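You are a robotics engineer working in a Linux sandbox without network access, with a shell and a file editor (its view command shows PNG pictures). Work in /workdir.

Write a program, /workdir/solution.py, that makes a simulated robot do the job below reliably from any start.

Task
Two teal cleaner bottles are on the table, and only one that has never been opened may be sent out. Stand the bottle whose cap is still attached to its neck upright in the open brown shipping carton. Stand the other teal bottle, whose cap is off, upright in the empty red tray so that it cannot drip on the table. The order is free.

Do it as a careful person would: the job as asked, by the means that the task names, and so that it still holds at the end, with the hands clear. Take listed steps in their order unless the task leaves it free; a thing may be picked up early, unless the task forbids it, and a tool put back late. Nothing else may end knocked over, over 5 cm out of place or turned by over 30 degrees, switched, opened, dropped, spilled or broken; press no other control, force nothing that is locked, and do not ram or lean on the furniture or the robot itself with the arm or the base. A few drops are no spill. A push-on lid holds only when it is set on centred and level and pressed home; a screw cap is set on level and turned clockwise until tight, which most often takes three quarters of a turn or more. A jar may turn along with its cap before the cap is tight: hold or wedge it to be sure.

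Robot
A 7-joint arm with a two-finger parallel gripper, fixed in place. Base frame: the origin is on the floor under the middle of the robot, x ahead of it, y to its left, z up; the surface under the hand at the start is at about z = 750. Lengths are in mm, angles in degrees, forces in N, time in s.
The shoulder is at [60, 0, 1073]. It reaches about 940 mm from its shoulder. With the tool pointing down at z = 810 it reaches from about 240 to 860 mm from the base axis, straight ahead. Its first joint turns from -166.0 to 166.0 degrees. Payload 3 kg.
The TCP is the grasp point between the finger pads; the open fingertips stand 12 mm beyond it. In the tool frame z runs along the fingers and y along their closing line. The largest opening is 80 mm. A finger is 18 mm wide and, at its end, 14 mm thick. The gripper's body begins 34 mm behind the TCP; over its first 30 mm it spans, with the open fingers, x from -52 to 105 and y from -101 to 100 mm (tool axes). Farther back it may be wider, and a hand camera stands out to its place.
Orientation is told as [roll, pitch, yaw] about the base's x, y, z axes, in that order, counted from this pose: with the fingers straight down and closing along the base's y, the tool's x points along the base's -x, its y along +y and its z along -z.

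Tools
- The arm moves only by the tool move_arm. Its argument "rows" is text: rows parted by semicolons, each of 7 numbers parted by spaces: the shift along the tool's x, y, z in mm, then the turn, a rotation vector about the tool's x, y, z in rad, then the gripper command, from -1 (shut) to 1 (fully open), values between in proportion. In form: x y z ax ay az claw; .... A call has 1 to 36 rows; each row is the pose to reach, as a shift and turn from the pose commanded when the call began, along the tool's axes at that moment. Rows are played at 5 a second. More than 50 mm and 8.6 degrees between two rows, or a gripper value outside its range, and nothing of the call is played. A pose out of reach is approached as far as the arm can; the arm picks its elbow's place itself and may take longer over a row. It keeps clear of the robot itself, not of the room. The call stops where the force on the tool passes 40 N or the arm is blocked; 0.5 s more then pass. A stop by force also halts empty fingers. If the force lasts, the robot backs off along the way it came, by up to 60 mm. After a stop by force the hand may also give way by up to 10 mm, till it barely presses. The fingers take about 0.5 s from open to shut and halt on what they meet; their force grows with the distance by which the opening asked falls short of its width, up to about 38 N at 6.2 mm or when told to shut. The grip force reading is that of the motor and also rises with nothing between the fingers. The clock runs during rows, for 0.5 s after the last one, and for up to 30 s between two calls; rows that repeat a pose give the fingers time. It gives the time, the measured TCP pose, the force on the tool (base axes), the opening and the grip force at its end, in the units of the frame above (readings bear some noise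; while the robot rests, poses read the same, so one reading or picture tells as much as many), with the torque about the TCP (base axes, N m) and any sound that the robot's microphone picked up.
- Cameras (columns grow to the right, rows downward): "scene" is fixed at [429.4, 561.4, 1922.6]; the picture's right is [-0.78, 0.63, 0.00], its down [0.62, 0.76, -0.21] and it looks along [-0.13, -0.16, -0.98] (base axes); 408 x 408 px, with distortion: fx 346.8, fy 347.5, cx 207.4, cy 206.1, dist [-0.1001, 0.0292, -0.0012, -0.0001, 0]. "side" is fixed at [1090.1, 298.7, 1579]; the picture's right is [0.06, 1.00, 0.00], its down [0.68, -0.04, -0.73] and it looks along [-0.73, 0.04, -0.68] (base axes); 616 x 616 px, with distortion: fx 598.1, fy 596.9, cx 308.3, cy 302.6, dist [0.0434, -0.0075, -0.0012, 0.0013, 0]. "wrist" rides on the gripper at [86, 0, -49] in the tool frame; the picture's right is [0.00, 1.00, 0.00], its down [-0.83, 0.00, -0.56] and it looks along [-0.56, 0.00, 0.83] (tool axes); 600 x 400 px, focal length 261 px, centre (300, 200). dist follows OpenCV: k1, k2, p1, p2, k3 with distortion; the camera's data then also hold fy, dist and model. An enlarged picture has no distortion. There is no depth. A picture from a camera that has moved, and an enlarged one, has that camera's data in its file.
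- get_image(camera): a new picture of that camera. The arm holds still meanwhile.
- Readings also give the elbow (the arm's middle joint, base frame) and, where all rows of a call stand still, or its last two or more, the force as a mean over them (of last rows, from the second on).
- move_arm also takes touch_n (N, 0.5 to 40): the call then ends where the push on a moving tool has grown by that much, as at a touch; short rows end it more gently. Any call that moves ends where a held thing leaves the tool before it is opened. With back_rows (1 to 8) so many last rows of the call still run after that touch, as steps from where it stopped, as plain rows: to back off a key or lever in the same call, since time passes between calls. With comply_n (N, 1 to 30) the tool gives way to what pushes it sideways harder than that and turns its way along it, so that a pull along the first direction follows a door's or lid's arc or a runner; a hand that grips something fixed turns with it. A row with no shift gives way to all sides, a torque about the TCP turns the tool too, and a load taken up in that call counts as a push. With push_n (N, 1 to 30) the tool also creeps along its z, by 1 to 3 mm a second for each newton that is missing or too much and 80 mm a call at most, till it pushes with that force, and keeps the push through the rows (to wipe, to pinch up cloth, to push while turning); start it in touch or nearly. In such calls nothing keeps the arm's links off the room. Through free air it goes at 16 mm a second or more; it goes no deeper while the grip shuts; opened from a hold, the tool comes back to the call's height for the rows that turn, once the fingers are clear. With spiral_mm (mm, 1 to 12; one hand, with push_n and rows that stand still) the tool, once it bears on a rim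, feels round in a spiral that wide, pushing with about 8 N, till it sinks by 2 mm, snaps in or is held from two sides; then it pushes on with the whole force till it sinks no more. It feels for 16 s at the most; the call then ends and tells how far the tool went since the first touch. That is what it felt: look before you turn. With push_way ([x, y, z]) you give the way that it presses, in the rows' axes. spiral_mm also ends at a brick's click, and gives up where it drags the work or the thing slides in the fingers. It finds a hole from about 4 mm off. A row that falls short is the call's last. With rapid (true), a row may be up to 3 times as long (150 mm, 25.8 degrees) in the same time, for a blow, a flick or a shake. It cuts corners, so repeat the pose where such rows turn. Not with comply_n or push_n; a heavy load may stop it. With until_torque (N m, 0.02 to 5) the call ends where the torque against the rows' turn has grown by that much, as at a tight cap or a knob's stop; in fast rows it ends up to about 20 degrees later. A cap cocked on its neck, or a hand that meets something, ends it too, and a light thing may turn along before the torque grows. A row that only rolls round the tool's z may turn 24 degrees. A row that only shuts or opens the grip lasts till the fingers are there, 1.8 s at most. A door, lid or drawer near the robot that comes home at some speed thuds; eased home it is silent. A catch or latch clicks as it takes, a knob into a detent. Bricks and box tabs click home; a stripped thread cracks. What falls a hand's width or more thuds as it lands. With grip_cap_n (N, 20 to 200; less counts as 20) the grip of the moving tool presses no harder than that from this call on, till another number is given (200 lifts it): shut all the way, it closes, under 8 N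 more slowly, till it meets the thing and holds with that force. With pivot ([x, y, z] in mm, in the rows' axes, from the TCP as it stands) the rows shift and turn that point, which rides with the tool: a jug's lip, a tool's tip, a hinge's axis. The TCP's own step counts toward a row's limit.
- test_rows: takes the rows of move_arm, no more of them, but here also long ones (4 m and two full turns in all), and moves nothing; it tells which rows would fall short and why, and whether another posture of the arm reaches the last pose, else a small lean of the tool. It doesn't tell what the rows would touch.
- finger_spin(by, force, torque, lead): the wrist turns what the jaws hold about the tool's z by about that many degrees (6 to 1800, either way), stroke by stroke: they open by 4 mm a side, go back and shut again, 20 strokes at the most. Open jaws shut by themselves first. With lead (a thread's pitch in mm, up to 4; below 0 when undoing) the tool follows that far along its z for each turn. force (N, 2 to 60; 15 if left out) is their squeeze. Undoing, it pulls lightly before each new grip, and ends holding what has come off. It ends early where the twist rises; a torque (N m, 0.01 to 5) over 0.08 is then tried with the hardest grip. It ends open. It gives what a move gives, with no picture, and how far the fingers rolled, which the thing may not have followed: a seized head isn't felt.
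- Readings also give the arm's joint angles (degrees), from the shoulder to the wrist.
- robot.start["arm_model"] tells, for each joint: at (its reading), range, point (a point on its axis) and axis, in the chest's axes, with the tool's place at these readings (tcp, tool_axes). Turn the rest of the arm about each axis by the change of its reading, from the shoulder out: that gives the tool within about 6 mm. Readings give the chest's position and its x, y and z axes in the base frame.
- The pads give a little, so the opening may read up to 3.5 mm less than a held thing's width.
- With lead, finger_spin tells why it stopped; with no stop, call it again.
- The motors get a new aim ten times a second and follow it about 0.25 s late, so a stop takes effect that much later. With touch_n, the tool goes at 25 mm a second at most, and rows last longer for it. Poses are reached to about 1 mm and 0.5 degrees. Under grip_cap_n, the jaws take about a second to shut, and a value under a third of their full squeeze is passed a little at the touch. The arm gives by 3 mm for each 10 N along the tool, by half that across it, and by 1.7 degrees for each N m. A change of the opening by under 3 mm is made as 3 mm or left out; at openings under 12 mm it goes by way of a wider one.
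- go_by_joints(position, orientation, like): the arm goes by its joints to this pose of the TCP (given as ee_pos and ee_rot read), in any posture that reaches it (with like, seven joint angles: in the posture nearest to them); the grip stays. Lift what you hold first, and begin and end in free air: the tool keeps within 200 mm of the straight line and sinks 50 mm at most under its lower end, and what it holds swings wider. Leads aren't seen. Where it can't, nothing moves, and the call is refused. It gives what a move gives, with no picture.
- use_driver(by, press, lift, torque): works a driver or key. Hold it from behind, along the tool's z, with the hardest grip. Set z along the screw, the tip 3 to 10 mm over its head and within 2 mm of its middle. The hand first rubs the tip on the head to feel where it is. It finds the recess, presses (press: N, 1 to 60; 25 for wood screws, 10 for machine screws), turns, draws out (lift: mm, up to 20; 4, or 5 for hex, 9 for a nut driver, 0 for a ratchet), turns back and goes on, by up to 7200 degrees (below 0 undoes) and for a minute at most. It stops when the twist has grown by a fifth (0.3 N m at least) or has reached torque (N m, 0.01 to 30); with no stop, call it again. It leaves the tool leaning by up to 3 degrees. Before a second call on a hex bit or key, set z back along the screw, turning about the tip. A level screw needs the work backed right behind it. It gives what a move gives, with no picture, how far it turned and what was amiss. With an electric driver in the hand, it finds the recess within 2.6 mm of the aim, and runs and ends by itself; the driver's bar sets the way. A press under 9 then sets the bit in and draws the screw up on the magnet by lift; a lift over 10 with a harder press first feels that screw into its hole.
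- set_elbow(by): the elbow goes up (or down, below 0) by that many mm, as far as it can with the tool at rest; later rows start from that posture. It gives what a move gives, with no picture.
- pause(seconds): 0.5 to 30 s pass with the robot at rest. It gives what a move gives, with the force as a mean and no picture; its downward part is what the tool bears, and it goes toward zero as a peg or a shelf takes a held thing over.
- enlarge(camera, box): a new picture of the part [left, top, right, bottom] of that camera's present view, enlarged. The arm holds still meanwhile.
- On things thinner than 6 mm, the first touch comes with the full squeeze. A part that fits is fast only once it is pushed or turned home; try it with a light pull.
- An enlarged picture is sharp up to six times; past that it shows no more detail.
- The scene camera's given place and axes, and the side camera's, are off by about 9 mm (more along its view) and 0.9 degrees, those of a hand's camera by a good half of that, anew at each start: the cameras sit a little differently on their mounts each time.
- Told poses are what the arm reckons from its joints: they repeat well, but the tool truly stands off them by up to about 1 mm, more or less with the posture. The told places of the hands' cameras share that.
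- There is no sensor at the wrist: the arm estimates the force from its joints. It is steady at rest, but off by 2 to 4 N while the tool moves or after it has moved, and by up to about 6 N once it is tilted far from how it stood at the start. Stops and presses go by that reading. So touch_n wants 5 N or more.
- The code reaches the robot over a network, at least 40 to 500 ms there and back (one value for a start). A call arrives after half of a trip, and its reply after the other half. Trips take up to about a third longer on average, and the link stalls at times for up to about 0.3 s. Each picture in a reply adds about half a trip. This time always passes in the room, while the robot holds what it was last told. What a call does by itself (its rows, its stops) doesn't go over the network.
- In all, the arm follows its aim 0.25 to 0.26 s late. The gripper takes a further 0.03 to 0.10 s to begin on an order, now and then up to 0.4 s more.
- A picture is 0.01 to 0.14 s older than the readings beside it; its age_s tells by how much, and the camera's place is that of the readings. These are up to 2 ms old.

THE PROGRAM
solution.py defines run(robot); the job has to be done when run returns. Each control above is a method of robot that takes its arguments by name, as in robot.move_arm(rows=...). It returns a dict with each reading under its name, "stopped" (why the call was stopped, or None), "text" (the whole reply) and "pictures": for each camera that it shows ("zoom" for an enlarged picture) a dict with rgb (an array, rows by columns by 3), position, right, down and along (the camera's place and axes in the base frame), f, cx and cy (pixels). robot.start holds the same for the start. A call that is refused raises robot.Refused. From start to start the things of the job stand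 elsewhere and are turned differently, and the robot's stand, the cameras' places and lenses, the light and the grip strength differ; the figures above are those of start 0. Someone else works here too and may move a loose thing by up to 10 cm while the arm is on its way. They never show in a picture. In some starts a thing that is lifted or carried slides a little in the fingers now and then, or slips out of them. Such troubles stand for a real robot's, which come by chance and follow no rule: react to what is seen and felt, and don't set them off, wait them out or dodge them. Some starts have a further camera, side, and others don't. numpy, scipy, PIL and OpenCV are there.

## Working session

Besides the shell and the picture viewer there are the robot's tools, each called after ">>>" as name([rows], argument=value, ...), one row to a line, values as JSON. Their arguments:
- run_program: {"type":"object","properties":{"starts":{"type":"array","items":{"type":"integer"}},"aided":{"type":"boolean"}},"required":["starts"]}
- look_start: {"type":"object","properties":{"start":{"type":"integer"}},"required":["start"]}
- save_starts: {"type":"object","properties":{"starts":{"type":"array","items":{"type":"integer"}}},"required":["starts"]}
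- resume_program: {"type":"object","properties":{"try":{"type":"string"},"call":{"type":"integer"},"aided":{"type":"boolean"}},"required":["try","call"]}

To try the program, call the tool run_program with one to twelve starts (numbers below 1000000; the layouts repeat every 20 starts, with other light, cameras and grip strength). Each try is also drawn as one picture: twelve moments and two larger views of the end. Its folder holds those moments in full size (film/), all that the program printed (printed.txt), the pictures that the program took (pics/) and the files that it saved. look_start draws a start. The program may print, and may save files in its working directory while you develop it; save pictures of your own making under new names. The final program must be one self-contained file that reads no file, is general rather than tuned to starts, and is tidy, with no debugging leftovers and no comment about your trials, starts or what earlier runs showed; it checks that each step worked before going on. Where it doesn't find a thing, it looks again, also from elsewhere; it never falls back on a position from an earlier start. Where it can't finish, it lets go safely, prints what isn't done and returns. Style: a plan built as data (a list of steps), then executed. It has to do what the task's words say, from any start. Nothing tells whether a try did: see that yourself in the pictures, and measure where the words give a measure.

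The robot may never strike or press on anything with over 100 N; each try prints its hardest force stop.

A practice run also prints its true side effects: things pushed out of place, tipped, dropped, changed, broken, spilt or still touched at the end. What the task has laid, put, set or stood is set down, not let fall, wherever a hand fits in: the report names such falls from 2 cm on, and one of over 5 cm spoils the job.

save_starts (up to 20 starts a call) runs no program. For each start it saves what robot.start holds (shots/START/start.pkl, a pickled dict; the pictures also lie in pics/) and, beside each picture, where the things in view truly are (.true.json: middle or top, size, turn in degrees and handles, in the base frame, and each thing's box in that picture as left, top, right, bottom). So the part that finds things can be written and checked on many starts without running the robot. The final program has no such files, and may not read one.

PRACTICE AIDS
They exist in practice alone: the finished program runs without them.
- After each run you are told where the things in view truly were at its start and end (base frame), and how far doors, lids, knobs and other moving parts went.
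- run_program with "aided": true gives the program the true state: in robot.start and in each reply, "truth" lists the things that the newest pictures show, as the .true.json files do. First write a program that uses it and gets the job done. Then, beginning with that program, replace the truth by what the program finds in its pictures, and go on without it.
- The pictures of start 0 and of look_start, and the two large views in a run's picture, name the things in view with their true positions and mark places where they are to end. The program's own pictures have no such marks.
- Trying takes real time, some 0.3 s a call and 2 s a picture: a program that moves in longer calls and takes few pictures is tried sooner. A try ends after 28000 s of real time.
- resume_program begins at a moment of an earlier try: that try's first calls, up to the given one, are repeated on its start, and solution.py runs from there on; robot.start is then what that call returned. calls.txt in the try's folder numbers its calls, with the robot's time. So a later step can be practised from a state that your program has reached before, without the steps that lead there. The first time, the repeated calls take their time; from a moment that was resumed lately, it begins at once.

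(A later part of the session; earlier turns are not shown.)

>>> run_program(starts=[65,66,67,68,69,70,71,73,75,78,79,80])

```text
start 65: the program ran to its end; ended at 119 s after 65 calls; force stops 0; side effects: none; picture: runs/083_start65/film.png
truly, at the start (base frame, mm): cleaner bottle middle [541.0, 20.0, 874.0], turned -78.0 degrees; shipping carton top [567.0, -218.0, 752.0], turned 58.0 degrees; cleaner bottle middle [508.0, 332.0, 874.0], turned -134.0 degrees; outgoing post tray top [521.0, 597.0, 752.0], turned -87.0 degrees; outgoing post tray middle [521.0, 597.0, 775.0], turned -177.0 degrees
truly, at the end (base frame, mm): cleaner bottle middle [572.0, -218.0, 877.0], turned -104.0 degrees; shipping carton top [567.0, -218.0, 752.0], turned 58.0 degrees; cleaner bottle middle [521.0, 601.0, 878.0], turned -121.0 degrees; outgoing post tray top [521.0, 597.0, 752.0], turned -87.0 degrees; lid middle [572.0, -218.0, 992.0], turned -104.0 degrees; shipping carton back flap middle [476.0, -162.0, 891.0], turned to 115.0 degrees (shut 0.0, open 130.0); shipping carton front flap middle [658.0, -275.0, 891.0], turned to 115.0 degrees (shut 0.0, open 130.0); shipping carton middle [567.0, -218.0, 800.0], turned 58.0 degrees
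truly, parts that move: shipping carton back flap turns from 0 (shut) to 130 (open) degrees: 115 at the start, 115 to 115 on the way, 115 at the end; shipping carton front flap turns from 0 (shut) to 130 (open) degrees: 115 at the start, 115 to 115 on the way, 115 at the end; adding machine zero key slides from 0 (shut) to 3 (open) mm: -0 at the start, -0 to -0 on the way, -0 at the end; adding machine total key slides from 0 (shut) to 3 (open) mm: -0 at the start, -0 to -0 on the way, -0 at the end; adding machine one key slides from 0 (shut) to 3 (open) mm: -0 at the start, -0 to -0 on the way, -0 at the end; postal scale tare key slides from 0 (shut) to 3 (open) mm: -0 at the start, -0 to -0 on the way, -0 at the end
lift: the bottle slipped out of the fingers
Both bottles stand where they belong.

start 66: the program ran to its end; ended at 157 s after 101 calls; force stops 0; side effects: none; picture: runs/083_start66/film.png
truly, at the start (base frame, mm): cleaner bottle middle [371.0, 539.0, 874.0], turned -69.0 degrees; shipping carton top [610.0, 196.0, 752.0], turned 3.0 degrees; cleaner bottle middle [216.0, 629.0, 874.0], turned 29.0 degrees; outgoing post tray top [51.0, 764.0, 752.0], turned 60.0 degrees; shipping carton front flap middle [616.0, 89.0, 891.0], turned to 115.0 degrees (shut 0.0, open 130.0); shipping carton back flap middle [605.0, 303.0, 891.0], turned to 115.0 degrees (shut 0.0, open 130.0); shipping carton middle [610.0, 196.0, 800.0], turned 3.0 degrees; lid middle [371.0, 539.0, 989.0], turned -69.0 degrees
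truly, at the end (base frame, mm): cleaner bottle middle [608.0, 200.0, 877.0], turned -109.0 degrees; shipping carton top [610.0, 196.0, 752.0], turned 3.0 degrees; cleaner bottle middle [49.0, 761.0, 878.0], turned 44.0 degrees; outgoing post tray top [51.0, 764.0, 752.0], turned 60.0 degrees; lid middle [608.0, 200.0, 992.0], turned -109.0 degrees; shipping carton front flap middle [616.0, 89.0, 891.0], turned to 115.0 degrees (shut 0.0, open 130.0); shipping carton back flap middle [605.0, 303.0, 891.0], turned to 115.0 degrees (shut 0.0, open 130.0); shipping carton middle [610.0, 196.0, 800.0], turned 3.0 degrees
truly, parts that move: shipping carton front flap turns from 0 (shut) to 130 (open) degrees: 115 at the start, 115 to 115 on the way, 115 at the end; shipping carton back flap turns from 0 (shut) to 130 (open) degrees: 115 at the start, 115 to 115 on the way, 115 at the end; heavy stapler lever turns from 0 (shut) to 32 (open) degrees: -0 at the start, -0 to -0 on the way, -0 at the end; adding machine zero key slides from 0 (shut) to 3 (open) mm: -0 at the start, -0 to -0 on the way, -0 at the end; adding machine total key slides from 0 (shut) to 3 (open) mm: -0 at the start, -0 to -0 on the way, -0 at the end; postal scale tare key slides from 0 (shut) to 3 (open) mm: -0 at the start, -0 to -0 on the way, -0 at the end; label printer print key slides from 0 (shut) to 3 (open) mm: -0 at the start, -0 to -0 on the way, -0 at the end; postal scale power key slides from 0 (shut) to 3 (open) mm: -0 at the start, -0 to -0 on the way, -0 at the end
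carry: the bottle slipped out of the fingers
lift: the bottle slipped out of the fingers
carry: the bottle slipped out of the fingers
Both bottles stand where they belong.

start 67: the program ran to its end; ended at 135 s after 68 calls; force stops 0; side effects: none; picture: runs/083_start67/film.png
truly, at the start (base frame, mm): cleaner bottle middle [441.0, 431.0, 874.0], turned 142.0 degrees; shipping carton top [605.0, 305.0, 752.0], turned 41.0 degrees; cleaner bottle middle [515.0, 506.0, 874.0], turned -33.0 degrees; outgoing post tray top [156.0, 689.0, 752.0], turned -39.0 degrees; lid middle [441.0, 431.0, 989.0], turned 142.0 degrees; outgoing post tray middle [156.0, 689.0, 775.0], turned -129.0 degrees; shipping carton back flap middle [535.0, 386.0, 891.0], turned to 115.0 degrees (shut 0.0, open 130.0)
truly, at the end (base frame, mm): cleaner bottle middle [608.0, 308.0, 877.0], turned 123.0 degrees; shipping carton top [605.0, 305.0, 752.0], turned 41.0 degrees; cleaner bottle middle [156.0, 689.0, 878.0], turned -1.0 degrees; outgoing post tray top [156.0, 689.0, 752.0], turned -39.0 degrees; lid middle [608.0, 308.0, 992.0], turned 123.0 degrees; shipping carton back flap middle [535.0, 386.0, 891.0], turned to 115.0 degrees (shut 0.0, open 130.0); shipping carton front flap middle [676.0, 225.0, 891.0], turned to 115.0 degrees (shut 0.0, open 130.0); shipping carton middle [605.0, 305.0, 800.0], turned 41.0 degrees
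truly, parts that move: shipping carton back flap turns from 0 (shut) to 130 (open) degrees: 115 at the start, 115 to 115 on the way, 115 at the end; shipping carton front flap turns from 0 (shut) to 130 (open) degrees: 115 at the start, 115 to 115 on the way, 115 at the end; adding machine zero key slides from 0 (shut) to 3 (open) mm: -0 at the start, -0 to -0 on the way, -0 at the end; adding machine total key slides from 0 (shut) to 3 (open) mm: -0 at the start, -0 to -0 on the way, -0 at the end; adding machine one key slides from 0 (shut) to 3 (open) mm: -0 at the start, -0 to -0 on the way, -0 at the end; heavy stapler lever turns from 0 (shut) to 32 (open) degrees: -0 at the start, -0 to -0 on the way, -0 at the end; postal scale tare key slides from 0 (shut) to 3 (open) mm: -0 at the start, -0 to -0 on the way, -0 at the end
carry: the bottle slipped out of the fingers
Both bottles stand where they belong.

start 68: the program ran to its end; ended at 96 s after 54 calls; force stops 0; side effects: none; picture: runs/083_start68/film.png
truly, at the start (base frame, mm): cleaner bottle middle [423.0, 443.0, 874.0], turned -38.0 degrees; shipping carton top [582.0, 299.0, 752.0], turned 124.0 degrees; cleaner bottle middle [338.0, 577.0, 874.0], turned 145.0 degrees; outgoing post tray top [112.0, 755.0, 752.0], turned -92.0 degrees; outgoing post tray middle [112.0, 755.0, 775.0], turned 178.0 degrees; lid middle [423.0, 443.0, 989.0], turned -38.0 degrees
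truly, at the end (base frame, mm): cleaner bottle middle [581.0, 301.0, 877.0], turned -59.0 degrees; cleaner bottle middle [110.0, 752.0, 878.0], turned 167.0 degrees; outgoing post tray top [112.0, 755.0, 752.0], turned -92.0 degrees; lid middle [581.0, 301.0, 992.0], turned -59.0 degrees; shipping carton back flap middle [493.0, 239.0, 891.0], turned to 115.0 degrees (shut 0.0, open 130.0); shipping carton front flap middle [670.0, 359.0, 891.0], turned to 115.0 degrees (shut 0.0, open 130.0); shipping carton middle [582.0, 299.0, 800.0], turned 124.0 degrees
truly, parts that move: shipping carton back flap turns from 0 (shut) to 130 (open) degrees: 115 at the start, 115 to 115 on the way, 115 at the end; shipping carton front flap turns from 0 (shut) to 130 (open) degrees: 115 at the start, 115 to 115 on the way, 115 at the end; adding machine zero key slides from 0 (shut) to 3 (open) mm: -0 at the start, -0 to -0 on the way, -0 at the end; adding machine total key slides from 0 (shut) to 3 (open) mm: -0 at the start, -0 to -0 on the way, -0 at the end; postal scale tare key slides from 0 (shut) to 3 (open) mm: -0 at the start, -0 to -0 on the way, -0 at the end
Both bottles stand where they belong.

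start 69: the program ran to its end; ended at 96 s after 53 calls; force stops 0; side effects: none; picture: runs/083_start69/film.png
truly, at the start (base frame, mm): cleaner bottle middle [450.0, 437.0, 874.0], turned -167.0 degrees; shipping carton top [559.0, 245.0, 752.0], turned -62.0 degrees; cleaner bottle middle [279.0, 501.0, 874.0], turned 124.0 degrees; outgoing post tray top [27.0, 762.0, 752.0], turned -65.0 degrees; lid middle [450.0, 437.0, 989.0], turned -167.0 degrees; shipping carton front flap middle [464.0, 195.0, 891.0], turned to 115.0 degrees (shut 0.0, open 130.0); shipping carton back flap middle [653.0, 294.0, 891.0], turned to 115.0 degrees (shut 0.0, open 130.0); shipping carton middle [559.0, 245.0, 800.0], turned -62.0 degrees
truly, at the end (base frame, mm): cleaner bottle middle [558.0, 246.0, 877.0], turned 170.0 degrees; shipping carton top [559.0, 245.0, 752.0], turned -62.0 degrees; cleaner bottle middle [29.0, 760.0, 878.0], turned 151.0 degrees; outgoing post tray top [27.0, 762.0, 752.0], turned -65.0 degrees; lid middle [558.0, 246.0, 992.0], turned 170.0 degrees; shipping carton front flap middle [464.0, 195.0, 891.0], turned to 115.0 degrees (shut 0.0, open 130.0); shipping carton back flap middle [653.0, 294.0, 891.0], turned to 115.0 degrees (shut 0.0, open 130.0); shipping carton middle [559.0, 245.0, 800.0], turned -62.0 degrees
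truly, parts that move: shipping carton front flap turns from 0 (shut) to 130 (open) degrees: 115 at the start, 115 to 115 on the way, 115 at the end; shipping carton back flap turns from 0 (shut) to 130 (open) degrees: 115 at the start, 115 to 115 on the way, 115 at the end; adding machine zero key slides from 0 (shut) to 3 (open) mm: -0 at the start, -0 to -0 on the way, -0 at the end; adding machine total key slides from 0 (shut) to 3 (open) mm: -0 at the start, -0 to -0 on the way, -0 at the end; adding machine one key slides from 0 (shut) to 3 (open) mm: -0 at the start, -0 to -0 on the way, -0 at the end; postal scale tare key slides from 0 (shut) to 3 (open) mm: -0 at the start, -0 to -0 on the way, -0 at the end
Both bottles stand where they belong.

start 70: the program ran to its end; ended at 95 s after 57 calls; force stops 0; side effects: none; picture: runs/083_start70/film.png
truly, at the start (base frame, mm): cleaner bottle middle [473.0, 385.0, 874.0], turned 57.0 degrees; shipping carton top [682.0, 107.0, 752.0], turned -57.0 degrees; cleaner bottle middle [410.0, 492.0, 874.0], turned 77.0 degrees; outgoing post tray top [110.0, 721.0, 752.0], turned 137.0 degrees; lid middle [473.0, 385.0, 989.0], turned 57.0 degrees; lid middle [318.0, 672.0, 762.0], turned -135.0 degrees; paper roll middle [474.0, 622.0, 778.0], turned -135.0 degrees; staple strip middle [417.0, 686.0, 755.0], turned -45.0 degrees; outgoing post tray middle [110.0, 721.0, 775.0], turned 47.0 degrees; pencil middle [400.0, 788.0, 753.0], turned -45.0 degrees; pencil middle [383.0, 805.0, 753.0], turned -45.0 degrees; pencil middle [366.0, 822.0, 753.0], turned -45.0 degrees; pencil middle [349.0, 839.0, 753.0], turned -45.0 degrees
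truly, at the end (base frame, mm): cleaner bottle middle [680.0, 107.0, 877.0], turned 24.0 degrees; shipping carton top [682.0, 107.0, 752.0], turned -57.0 degrees; cleaner bottle middle [109.0, 721.0, 878.0], turned 108.0 degrees; outgoing post tray top [110.0, 721.0, 752.0], turned 137.0 degrees; lid middle [680.0, 107.0, 992.0], turned 24.0 degrees; shipping carton front flap middle [593.0, 49.0, 891.0], turned to 115.0 degrees (shut 0.0, open 130.0); shipping carton back flap middle [772.0, 165.0, 891.0], turned to 115.0 degrees (shut 0.0, open 130.0); shipping carton middle [682.0, 107.0, 800.0], turned -57.0 degrees
truly, parts that move: shipping carton front flap turns from 0 (shut) to 130 (open) degrees: 115 at the start, 115 to 115 on the way, 115 at the end; shipping carton back flap turns from 0 (shut) to 130 (open) degrees: 115 at the start, 115 to 115 on the way, 115 at the end; adding machine total key slides from 0 (shut) to 3 (open) mm: -0 at the start, -0 to -0 on the way, -0 at the end; adding machine zero key slides from 0 (shut) to 3 (open) mm: -0 at the start, -0 to -0 on the way, -0 at the end; heavy stapler lever turns from 0 (shut) to 32 (open) degrees: -0 at the start, -0 to -0 on the way, -0 at the end; postal scale tare key slides from 0 (shut) to 3 (open) mm: -0 at the start, -0 to -0 on the way, -0 at the end
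Both bottles stand where they belong.

start 71: the program ran to its end; ended at 314 s after 191 calls; force stops 0; side effects: floor cleaner tipped; floor cleaner on the floor; picture: runs/083_start71/film.png
truly, at the start (base frame, mm): cleaner bottle middle [274.0, 548.0, 874.0], turned -151.0 degrees; shipping carton top [640.0, 161.0, 752.0], turned -27.0 degrees; cleaner bottle middle [354.0, 479.0, 874.0], turned 64.0 degrees; outgoing post tray top [124.0, 670.0, 752.0], turned 46.0 degrees; lid middle [274.0, 548.0, 989.0], turned -151.0 degrees
truly, at the end (base frame, mm): cleaner bottle middle [641.0, 160.0, 877.0], turned 156.0 degrees; shipping carton top [640.0, 161.0, 752.0], turned -27.0 degrees; cleaner bottle middle [-33.0, 358.0, 31.0], turned -84.0 degrees; outgoing post tray top [122.0, 673.0, 752.0], turned 46.0 degrees
truly, parts that move: shipping carton back flap turns from 0 (shut) to 130 (open) degrees: 115 at the start, 115 to 115 on the way, 115 at the end; shipping carton front flap turns from 0 (shut) to 130 (open) degrees: 115 at the start, 115 to 115 on the way, 115 at the end; adding machine total key slides from 0 (shut) to 3 (open) mm: -0 at the start, -0 to -0 on the way, -0 at the end; adding machine zero key slides from 0 (shut) to 3 (open) mm: -0 at the start, -0 to -0 on the way, -0 at the end
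carry: the bottle slipped out of the fingers
locate: the open bottle was not found
locate: the open bottle was not found
locate: the open bottle was not found
locate: the open bottle was not found
Not done: the open bottle does not stand in the red tray.

start 73: the program ran to its end; ended at 100 s after 54 calls; force stops 0; side effects: none; picture: runs/083_start73/film.png
truly, at the start (base frame, mm): cleaner bottle middle [620.0, 354.0, 874.0], turned 114.0 degrees; shipping carton top [740.0, 197.0, 752.0], turned 52.0 degrees; cleaner bottle middle [334.0, 660.0, 874.0], turned -147.0 degrees; outgoing post tray top [40.0, 838.0, 752.0], turned 137.0 degrees
truly, at the end (base frame, mm): cleaner bottle middle [744.0, 198.0, 877.0], turned 99.0 degrees; shipping carton top [740.0, 197.0, 752.0], turned 52.0 degrees; cleaner bottle middle [41.0, 835.0, 878.0], turned -124.0 degrees; outgoing post tray top [40.0, 838.0, 752.0], turned 137.0 degrees; lid middle [744.0, 198.0, 992.0], turned 99.0 degrees; shipping carton back flap middle [657.0, 263.0, 891.0], turned to 115.0 degrees (shut 0.0, open 130.0); shipping carton front flap middle [824.0, 131.0, 891.0], turned to 115.0 degrees (shut 0.0, open 130.0); shipping carton middle [740.0, 197.0, 800.0], turned 52.0 degrees
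truly, parts that move: shipping carton back flap turns from 0 (shut) to 130 (open) degrees: 115 at the start, 115 to 115 on the way, 115 at the end; shipping carton front flap turns from 0 (shut) to 130 (open) degrees: 115 at the start, 115 to 115 on the way, 115 at the end; adding machine zero key slides from 0 (shut) to 3 (open) mm: -0 at the start, -0 to -0 on the way, -0 at the end; adding machine total key slides from 0 (shut) to 3 (open) mm: -0 at the start, -0 to -0 on the way, -0 at the end; adding machine plus key slides from 0 (shut) to 3 (open) mm: -0 at the start, -0 to -0 on the way, -0 at the end; heavy stapler lever turns from 0 (shut) to 32 (open) degrees: -0 at the start, -0 to -0 on the way, -0 at the end; postal scale tare key slides from 0 (shut) to 3 (open) mm: -0 at the start, -0 to -0 on the way, -0 at the end
Both bottles stand where they belong.

start 75: the program ran to its end; ended at 89 s after 55 calls; force stops 0; side effects: none; picture: runs/083_start75/film.png
truly, at the start (base frame, mm): cleaner bottle middle [409.0, 449.0, 874.0], turned 139.0 degrees; shipping carton top [684.0, 272.0, 752.0], turned 103.0 degrees; cleaner bottle middle [344.0, 587.0, 874.0], turned -20.0 degrees; outgoing post tray top [211.0, 751.0, 752.0], turned 138.0 degrees; shipping carton back flap middle [580.0, 249.0, 891.0], turned to 115.0 degrees (shut 0.0, open 130.0); lid middle [409.0, 449.0, 989.0], turned 139.0 degrees; shipping carton middle [684.0, 272.0, 800.0], turned 103.0 degrees
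truly, at the end (base frame, mm): cleaner bottle middle [682.0, 275.0, 877.0], turned 112.0 degrees; shipping carton top [684.0, 272.0, 752.0], turned 103.0 degrees; cleaner bottle middle [211.0, 749.0, 878.0], turned -8.0 degrees; outgoing post tray top [211.0, 751.0, 752.0], turned 138.0 degrees; lid middle [682.0, 275.0, 992.0], turned 112.0 degrees; shipping carton back flap middle [580.0, 249.0, 891.0], turned to 115.0 degrees (shut 0.0, open 130.0); shipping carton front flap middle [788.0, 296.0, 891.0], turned to 115.0 degrees (shut 0.0, open 130.0); shipping carton middle [684.0, 272.0, 800.0], turned 103.0 degrees
truly, parts that move: shipping carton back flap turns from 0 (shut) to 130 (open) degrees: 115 at the start, 115 to 115 on the way, 115 at the end; shipping carton front flap turns from 0 (shut) to 130 (open) degrees: 115 at the start, 115 to 115 on the way, 115 at the end; adding machine zero key slides from 0 (shut) to 3 (open) mm: -0 at the start, -0 to -0 on the way, -0 at the end; adding machine total key slides from 0 (shut) to 3 (open) mm: -0 at the start, -0 to -0 on the way, -0 at the end; adding machine one key slides from 0 (shut) to 3 (open) mm: -0 at the start, -0 to -0 on the way, -0 at the end; postal scale tare key slides from 0 (shut) to 3 (open) mm: -0 at the start, -0 to -0 on the way, -0 at the end
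Both bottles stand where they belong.

start 78: the program ran to its end; ended at 91 s after 54 calls; force stops 0; side effects: none; picture: runs/083_start78/film.png
truly, at the start (base frame, mm): cleaner bottle middle [416.0, 322.0, 874.0], turned -113.0 degrees; shipping carton top [622.0, 175.0, 752.0], turned 135.0 degrees; cleaner bottle middle [305.0, 462.0, 874.0], turned 158.0 degrees; outgoing post tray top [144.0, 687.0, 752.0], turned -29.0 degrees; shipping carton back flap middle [546.0, 99.0, 891.0], turned to 115.0 degrees (shut 0.0, open 130.0); lid middle [416.0, 322.0, 989.0], turned -113.0 degrees; shipping carton front flap middle [697.0, 250.0, 891.0], turned to 115.0 degrees (shut 0.0, open 130.0); shipping carton middle [622.0, 175.0, 800.0], turned 135.0 degrees
truly, at the end (base frame, mm): cleaner bottle middle [624.0, 178.0, 877.0], turned -138.0 degrees; shipping carton top [622.0, 175.0, 752.0], turned 135.0 degrees; cleaner bottle middle [143.0, 689.0, 878.0], turned 179.0 degrees; outgoing post tray top [144.0, 687.0, 752.0], turned -29.0 degrees; lid middle [624.0, 178.0, 993.0], turned -138.0 degrees; shipping carton back flap middle [546.0, 99.0, 891.0], turned to 115.0 degrees (shut 0.0, open 130.0); shipping carton front flap middle [697.0, 250.0, 891.0], turned to 115.0 degrees (shut 0.0, open 130.0); shipping carton middle [622.0, 175.0, 800.0], turned 135.0 degrees
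truly, parts that move: shipping carton back flap turns from 0 (shut) to 130 (open) degrees: 115 at the start, 115 to 115 on the way, 115 at the end; shipping carton front flap turns from 0 (shut) to 130 (open) degrees: 115 at the start, 115 to 115 on the way, 115 at the end; adding machine zero key slides from 0 (shut) to 3 (open) mm: -0 at the start, -0 to -0 on the way, -0 at the end; adding machine total key slides from 0 (shut) to 3 (open) mm: -0 at the start, -0 to -0 on the way, -0 at the end; adding machine one key slides from 0 (shut) to 3 (open) mm: -0 at the start, -0 to -0 on the way, -0 at the end; postal scale tare key slides from 0 (shut) to 3 (open) mm: -0 at the start, -0 to -0 on the way, -0 at the end
Both bottles stand where they belong.

start 79: the program ran to its end; ended at 141 s after 88 calls; force stops 0; side effects: none; picture: runs/083_start79/film.png
truly, at the start (base frame, mm): cleaner bottle middle [374.0, 431.0, 874.0], turned 165.0 degrees; shipping carton top [614.0, 193.0, 752.0], turned -31.0 degrees; cleaner bottle middle [405.0, 542.0, 874.0], turned -52.0 degrees; outgoing post tray top [35.0, 766.0, 752.0], turned -118.0 degrees; lid middle [374.0, 431.0, 989.0], turned 165.0 degrees; outgoing post tray middle [35.0, 766.0, 775.0], turned 152.0 degrees
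truly, at the end (base frame, mm): cleaner bottle middle [615.0, 192.0, 877.0], turned 130.0 degrees; shipping carton top [614.0, 193.0, 752.0], turned -31.0 degrees; cleaner bottle middle [36.0, 765.0, 878.0], turned -18.0 degrees; outgoing post tray top [35.0, 766.0, 752.0], turned -118.0 degrees; lid middle [615.0, 192.0, 992.0], turned 130.0 degrees; shipping carton front flap middle [560.0, 101.0, 891.0], turned to 115.0 degrees (shut 0.0, open 130.0); shipping carton back flap middle [669.0, 285.0, 891.0], turned to 115.0 degrees (shut 0.0, open 130.0); shipping carton middle [614.0, 193.0, 800.0], turned -31.0 degrees
truly, parts that move: shipping carton back flap turns from 0 (shut) to 130 (open) degrees: 115 at the start, 115 to 115 on the way, 115 at the end; shipping carton front flap turns from 0 (shut) to 130 (open) degrees: 115 at the start, 115 to 115 on the way, 115 at the end; adding machine zero key slides from 0 (shut) to 3 (open) mm: -0 at the start, -0 to -0 on the way, -0 at the end; adding machine total key slides from 0 (shut) to 3 (open) mm: -0 at the start, -0 to -0 on the way, -0 at the end; heavy stapler lever turns from 0 (shut) to 32 (open) degrees: -0 at the start, -0 to -0 on the way, -0 at the end; label printer print key slides from 0 (shut) to 3 (open) mm: -0 at the start, -0 to -0 on the way, -0 at the end; postal scale tare key slides from 0 (shut) to 3 (open) mm: -0 at the start, -0 to -0 on the way, -0 at the end; postal scale power key slides from 0 (shut) to 3 (open) mm: -0 at the start, -0 to -0 on the way, -0 at the end
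lift: the bottle slipped out of the fingers
carry: the bottle slipped out of the fingers
Both bottles stand where they belong.

start 80: the program ran to its end; ended at 265 s after 164 calls; force stops 0; side effects: none; picture: runs/083_start80/film.png
truly, at the start (base frame, mm): cleaner bottle middle [471.0, 427.0, 874.0], turned -37.0 degrees; shipping carton top [620.0, 190.0, 752.0], turned 162.0 degrees; cleaner bottle middle [355.0, 526.0, 874.0], turned 119.0 degrees; outgoing post tray top [89.0, 710.0, 752.0], turned 26.0 degrees; lid middle [471.0, 427.0, 989.0], turned -37.0 degrees; shipping carton back flap middle [586.0, 89.0, 891.0], turned to 115.0 degrees (shut 0.0, open 130.0); shipping carton front flap middle [654.0, 292.0, 891.0], turned to 115.0 degrees (shut 0.0, open 130.0); shipping carton middle [620.0, 190.0, 800.0], turned 162.0 degrees; ink pad middle [764.0, 325.0, 756.0], turned -45.0 degrees; report middle [629.0, 516.0, 760.0], turned -133.0 degrees; report middle [629.0, 516.0, 753.0], turned -135.0 degrees; rubber stamp middle [785.0, 431.0, 786.0], turned -45.0 degrees
truly, at the end (base frame, mm): cleaner bottle middle [618.0, 194.0, 877.0], turned -64.0 degrees; shipping carton top [620.0, 190.0, 752.0], turned 162.0 degrees; cleaner bottle middle [355.0, 526.0, 874.0], turned 119.0 degrees; outgoing post tray top [89.0, 710.0, 752.0], turned 26.0 degrees; lid middle [618.0, 194.0, 992.0], turned -64.0 degrees
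truly, parts that move: shipping carton back flap turns from 0 (shut) to 130 (open) degrees: 115 at the start, 115 to 115 on the way, 115 at the end; shipping carton front flap turns from 0 (shut) to 130 (open) degrees: 115 at the start, 115 to 115 on the way, 115 at the end; heavy stapler lever turns from 0 (shut) to 32 (open) degrees: -0 at the start, -0 to -0 on the way, -0 at the end; adding machine zero key slides from 0 (shut) to 3 (open) mm: -0 at the start, -0 to -0 on the way, -0 at the end; adding machine total key slides from 0 (shut) to 3 (open) mm: -0 at the start, -0 to -0 on the way, -0 at the end
locate: the open bottle was not found
locate: the open bottle was not found
locate: the open bottle has fallen over
grasp_fallen: the fallen open bottle is no longer where it was
locate: the open bottle was not found
Not done: the open bottle does not stand in the red tray.
```

View /workdir/runs/083_start80/film.png

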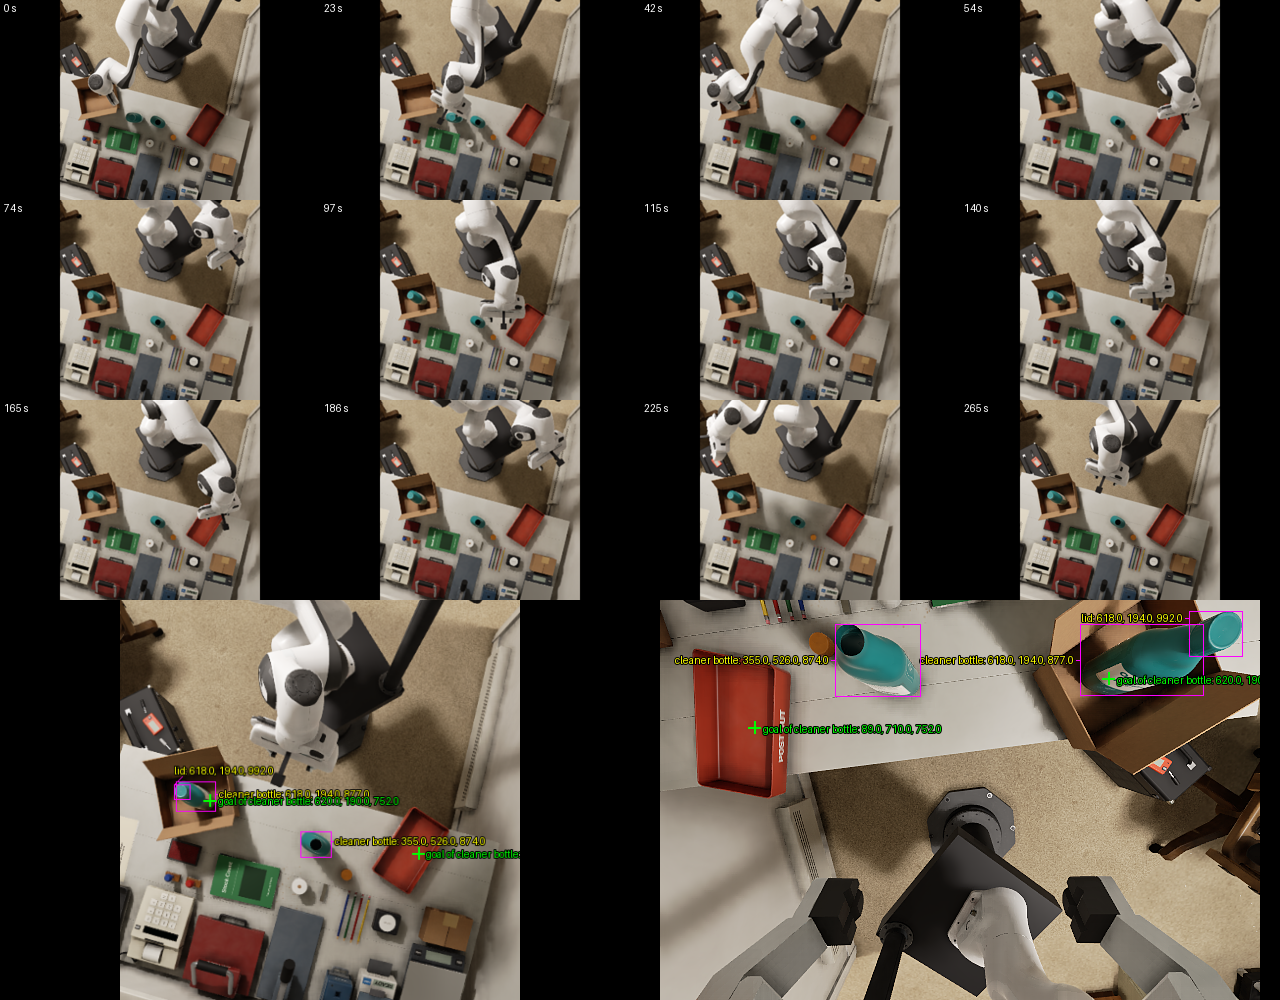

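View /workdir/runs/083_start71/film.png

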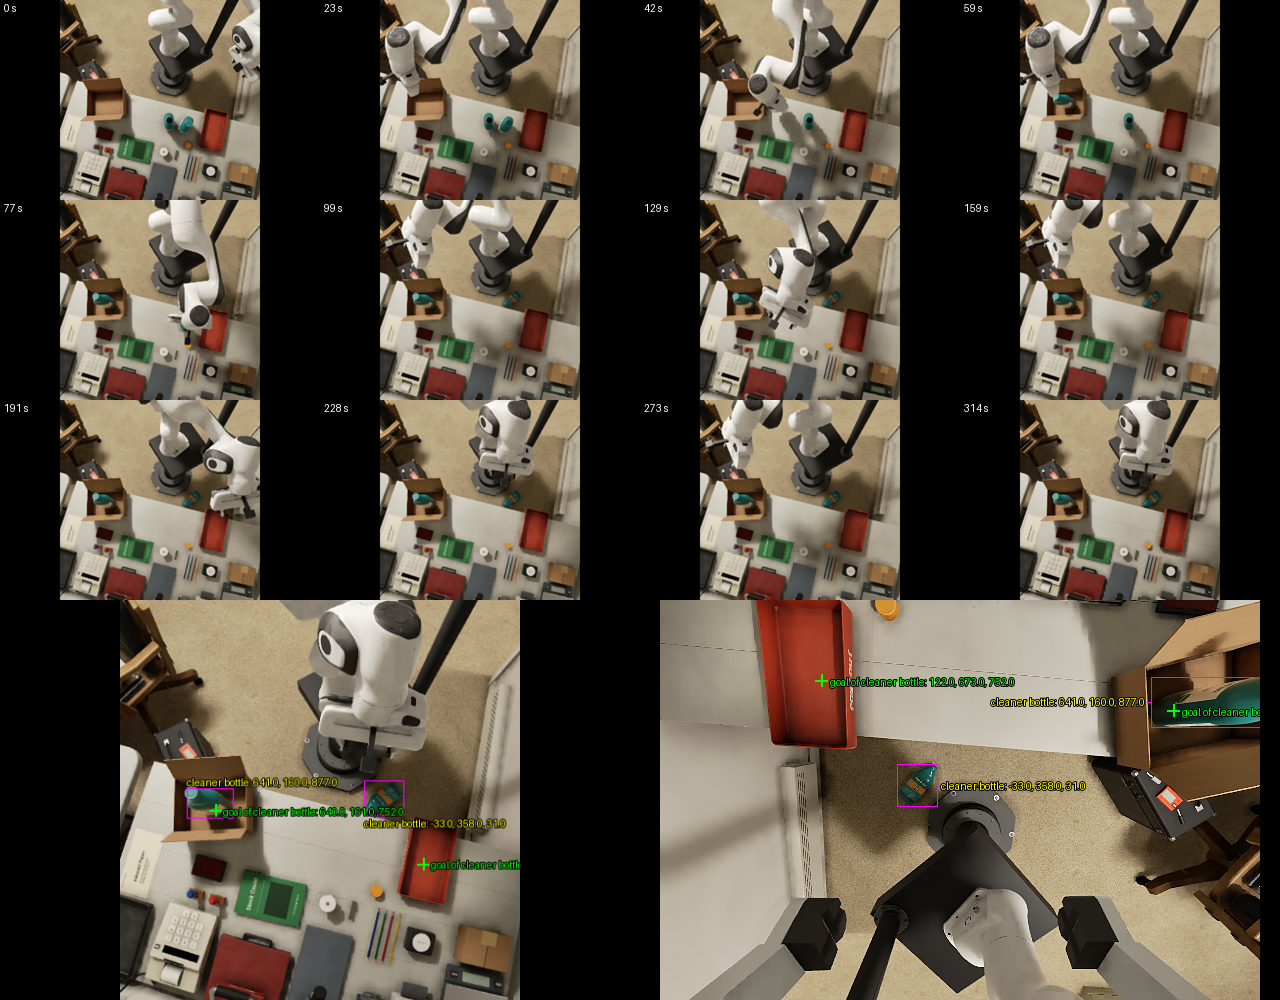

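```bash
cd /workdir; ls runs/083_start80 runs/083_start80/pics | head -100; ls dev; head -c 2500 runs/083_start80/calls.txt
```

```text
runs/083_start80:
calls.txt
film
film.png
pics
printed.txt
solution.py

runs/083_start80/pics:
000_scene.json
000_scene.png
000_side.json
000_side.png
000_wrist.json
000_wrist.png
006_wrist.json
006_wrist.png
008_wrist.json
008_wrist.png
011_wrist.json
011_wrist.png
013_wrist.json
013_wrist.png
016_wrist.json
016_wrist.png
018_wrist.json
018_wrist.png
023_wrist.json
023_wrist.png
026_wrist.json
026_wrist.png
032_wrist.json
032_wrist.png
037_wrist.json
037_wrist.png
040_wrist.json
040_wrist.png
042_wrist.json
042_wrist.png
044_wrist.json
044_wrist.png
047_wrist.json
047_wrist.png
049_wrist.json
049_wrist.png
052_wrist.json
052_wrist.png
054_wrist.json
054_wrist.png
057_wrist.json
057_wrist.png
059_wrist.json
059_wrist.png
062_wrist.json
062_wrist.png
064_wrist.json
064_wrist.png
066_wrist.json
066_wrist.png
069_wrist.json
069_wrist.png
071_wrist.json
071_wrist.png
074_wrist.json
074_wrist.png
076_wrist.json
076_wrist.png
079_wrist.json
079_wrist.png
081_wrist.json
081_wrist.png
084_wrist.json
084_wrist.png
087_wrist.json
087_wrist.png
089_wrist.json
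089_wrist.png
091_wrist.json
091_wrist.png
094_wrist.json
094_wrist.png
096_wrist.json
096_wrist.png
098_wrist.json
098_wrist.png
101_wrist.json
101_wrist.png
103_wrist.json
103_wrist.png
106_wrist.json
106_wrist.png
108_wrist.json
108_wrist.png
110_wrist.json
110_wrist.png
113_wrist.json
113_wrist.png
115_wrist.json
115_wrist.png
117_wrist.json
aided1.py
aided2.py
build.sh
cal_test.py
col.py
data.py
exp1.py
exp10.py
exp11.py
exp12.py
exp13.py
exp14.py
exp15.py
exp16.py
exp17.py
exp18.py
exp19.py
exp2.py
exp20.py
exp21.py
exp22.py
exp3.py
exp4.py
exp5.py
exp6.py
exp7.py
exp8.py
exp9.py
final_v83.py
fitpad.py
fitpad2.py
fitprof.py
fitshape.py
lib0.py
lib1.py
log.txt
margins.py
mount.pkl
mount4.pkl
ms.py
ms2.py
ov.py
ov1.py
ovh.py
pad.pkl
padview.py
part1.py
part1_v59.py
part1_v75.py
part1_v81.py
part2.py
part2_v30.py
part2_v38.py
part2_v59.py
part2_v75.py
part2_v81.py
pics.py
prof.pkl
prof.py
routes.py
show1.py
show2.py
sil.py
sol.py
t0.py
t1.py
t2.py
t3.py
tc.py
tc2.py
tf.py
truecal.py
ts.py
vis.py
1 1.1 s move_arm
2 2.3 s move_arm
3 10.1 s move_arm
4 11.8 s move_arm
5 11.9 s get_image
6 14.0 s move_arm
7 14.0 s get_image
8 16.1 s move_arm
9 16.2 s get_image
10 20.5 s move_arm
11 20.6 s get_image
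12 22.8 s move_arm
13 22.9 s get_image
14 24.8 s move_arm
15 24.8 s get_image
16 26.8 s move_arm
17 28.6 s move_arm
18 31.4 s move_arm
19 31.5 s get_image
20 36.5 s move_arm
21 36.6 s get_image
22 38.2 s move_arm
23 41.5 s move_arm
24 43.1 s move_arm
25 44.3 s move_arm
26 44.4 s get_image
27 46.3 s move_arm
28 47.5 s move_arm
29 49.2 s move_arm
30 49.4 s get_image
31 53.7 s move_arm
32 53.8 s get_image
33 55.6 s move_arm
34 55.7 s get_image
35 57.7 s move_arm
36 57.8 s get_image
37 60.0 s move_arm
38 60.1 s get_image
39 64.3 s move_arm
40 64.4 s get_image
41 67.2 s move_arm
42 67.3 s get_image
43 70.3 s move_arm
44 70.4 s get_image
45 73.7 s move_arm
46 73.8 s get_image
47 76.8 s move_arm
48 76.9 s get_image
49 81.7 s move_arm
50 81.7 s get_image
51 83.9 s move_arm
52 84.0 s get_image
53 86.0 s move_arm
54 86.1 s get_image
55 89.9 s move_arm
56 90.0 s get_image
57 93.6 s move_arm
58 93.7 s get_image
59 96.5 s move_arm
60 96.6 s get_image
61 100.2 s move_arm
62 100.3 s get_image
63 103.4 s move_arm
64 103.4 s get_image
65 108.7 s move_arm
66 108.8 s get_image
67 113.3 s move_arm
68 113.4 s get_image
69 115.3 s move_arm
70 115.3 s get_image
71 117.4 s move_arm
72 117.5 s get_image
73 119.5 s move_arm
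74 119.6 s get_image
75 123.5 s move_arm
76 123.6 s get_image
77 126.6 s move_arm
78 126.7 s get_image
79 129.5 s move_arm
80 129.6 s get_image
81 132.5 s move_arm
82 132.5 s get_image
83 135.6 s move_arm
84 135.7 s get_image
85 139.8 s move_arm
86 139.9 s get_image
87 141.9 s move_arm
88 142.0 s get_image
89 144.1 s move_arm
90 144.1 s get_image
91 147.8 s move_arm
92 147.9 s get_image
93 150.9 s move_arm
94 151.0 s get_image
95 153.8 s move_arm
96 153.9 s get_image
97 156.8 s move_arm
98 156.8 s get_image
99 160.0 s move_arm
100 160.1 s get_image
101 165.3 s move_arm
102 165.6 s get_image
103 167.4 s move_arm
104 167.5 s get_image
105 169.6 s move_arm
106 169.6 s get_image
107 171.7 s move_arm
108 171.8 s get_image
109 175.4 s move_arm
110 175.5 s get_image
111 179.1 s move_arm
112 179.1 s get_image
113 182.8 s move_arm
114 182.8 s get_image
115 185.7 s move_arm
116 185.9 s get_image
117 189.7 s move_arm
118 189.8 s get_image
119 195.2 s move_arm
120 195.3 s get_image
121 198.1 s move_arm
122 198.2 s get_image
123 200.2 s move_arm
124 200.3 s get_image
125 202.3
```

```bash
cd /workdir; ls runs/083_start80/pics | grep png | tr '\n' ' '; cat dev/pics.py; sed -n 1,60p dev/margins.py; cat runs/083_start80/pics/006_wrist.json
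```

```text
000_scene.png 000_side.png 000_wrist.png 006_wrist.png 008_wrist.png 011_wrist.png 013_wrist.png 016_wrist.png 018_wrist.png 023_wrist.png 026_wrist.png 032_wrist.png 037_wrist.png 040_wrist.png 042_wrist.png 044_wrist.png 047_wrist.png 049_wrist.png 052_wrist.png 054_wrist.png 057_wrist.png 059_wrist.png 062_wrist.png 064_wrist.png 066_wrist.png 069_wrist.png 071_wrist.png 074_wrist.png 076_wrist.png 079_wrist.png 081_wrist.png 084_wrist.png 087_wrist.png 089_wrist.png 091_wrist.png 094_wrist.png 096_wrist.png 098_wrist.png 101_wrist.png 103_wrist.png 106_wrist.png 108_wrist.png 110_wrist.png 113_wrist.png 115_wrist.png 117_wrist.png 120_wrist.png 122_wrist.png 125_wrist.png 127_wrist.png 129_wrist.png 131_wrist.png 134_wrist.png 136_wrist.png 138_wrist.png 141_wrist.png 143_wrist.png 145_wrist.png 148_wrist.png 150_wrist.png 154_wrist.png 157_wrist.png 159_wrist.png 161_wrist.png 163_wrist.png 165_wrist.png 168_wrist.png 170_wrist.png 172_wrist.png 174_wrist.png 177_wrist.png 179_wrist.png 181_wrist.png 183_wrist.png 186_wrist.png 188_wrist.png 190_wrist.png 192_wrist.png 194_wrist.png import json,re,numpy as np,cv2
from sol import *
def mount_of(run):
    for l in open(f'../runs/{run}/log.txt'):
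        if l.startswith('mount'): return np.array(l[l.index('[')+1:l.index(']')].split(),float)
def pic(run,n,cam='wrist'):
    j=json.load(open(f'../runs/{run}/pics/{n:03d}_{cam}.json'))
    j['rgb']=cv2.imread(f'../runs/{run}/pics/{n:03d}_{cam}.png')[...,::-1].copy()
    return j
def view(run,n,mount=None):
    return View(pic(run,n),True,mount_of(run) if mount is None else mount)
import re,glob,sys,numpy as np,collections
S=collections.defaultdict(list)
for d in sorted(sum((glob.glob(f'/workdir/runs/{r}_start*') for r in sys.argv[1:]),[])):
    step=''; n=d.split('start')[-1]
    L=open(d+'/log.txt').read().split('\n')
    for i,l in enumerate(L):
        if l.startswith('=='): step=l.split()[1]
        if l.startswith('mount'): S['mount'].append((float(l.split()[-1]),n))
        m=re.match(r'(brown carton|red tray) \[.*\] \[(.*)\]',l)
        if m:
            v=list(map(float,m.group(2).split())); k=m.group(1)+(' glance' if step in('lift','carry') else ' '+step)
            if v[0]>0.25: S[k+' edges'].append((v[1],n)); 
            if 'glance' not in k: S[k+' colour'].append((v[2],n)); S[k+' view'].append((v[0],n))
        m=re.match(r'(capped|open) bottle .* match ([\d.]+)',l)
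        if m and step in('grasp','confirm','locate') and 'bottle [' not in L[i-1] and 'bottle [' not in L[i+1]: S[m.group(1)+' '+step].append((float(m.group(2)),n))
        if l.startswith('held'): S['held value'].append((float(l.split()[-1]),n)); S['held -lean'].append((-float(l.split()[-2]),n))
        if l.startswith('let go'): S['letgo value'].append((float(l.split()[-1]),n)); S['letgo -y'].append((-abs(float(l[l.index('[')+1:l.index(']')].split()[1])),n))
        if l.startswith('confirm'): S['confirm -lean'].append((-float(l.split()[2]),n)); S['room'].append((float(l.split()[4]),n))
for k in sorted(S): print(k,len(S[k]),' '.join('%.2f@%s'%x for x in sorted(S[k])[:5]),'med %.2f'%np.median([x[0] for x in S[k]]))
{"position": [185.5, 548.9, 1338.7], "right": [0.894, -0.4479, -0.0012], "down": [-0.4479, -0.894, 0.0017], "along": [-0.0018, -0.001, -1.0], "f": 260.8, "cx": 300.0, "cy": 200.0, "age_s": 0.094}
```

```bash
cd /workdir; python3 - <<'E'
import cv2,glob,numpy as np
fs=sorted(glob.glob('runs/083_start80/pics/*_wrist.png'))[1:17]
ims=[cv2.putText(cv2.imread(f),f[-13:-10],(5,25),0,0.9,(0,255,255),2) for f in fs]
ims=[cv2.resize(i,(450,300)) for i in ims]
cv2.imwrite('/tmp/m80.png',np.vstack([np.hstack(ims[i:i+4]) for i in range(0,16,4)]))
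E
```

```text
(no output)
```

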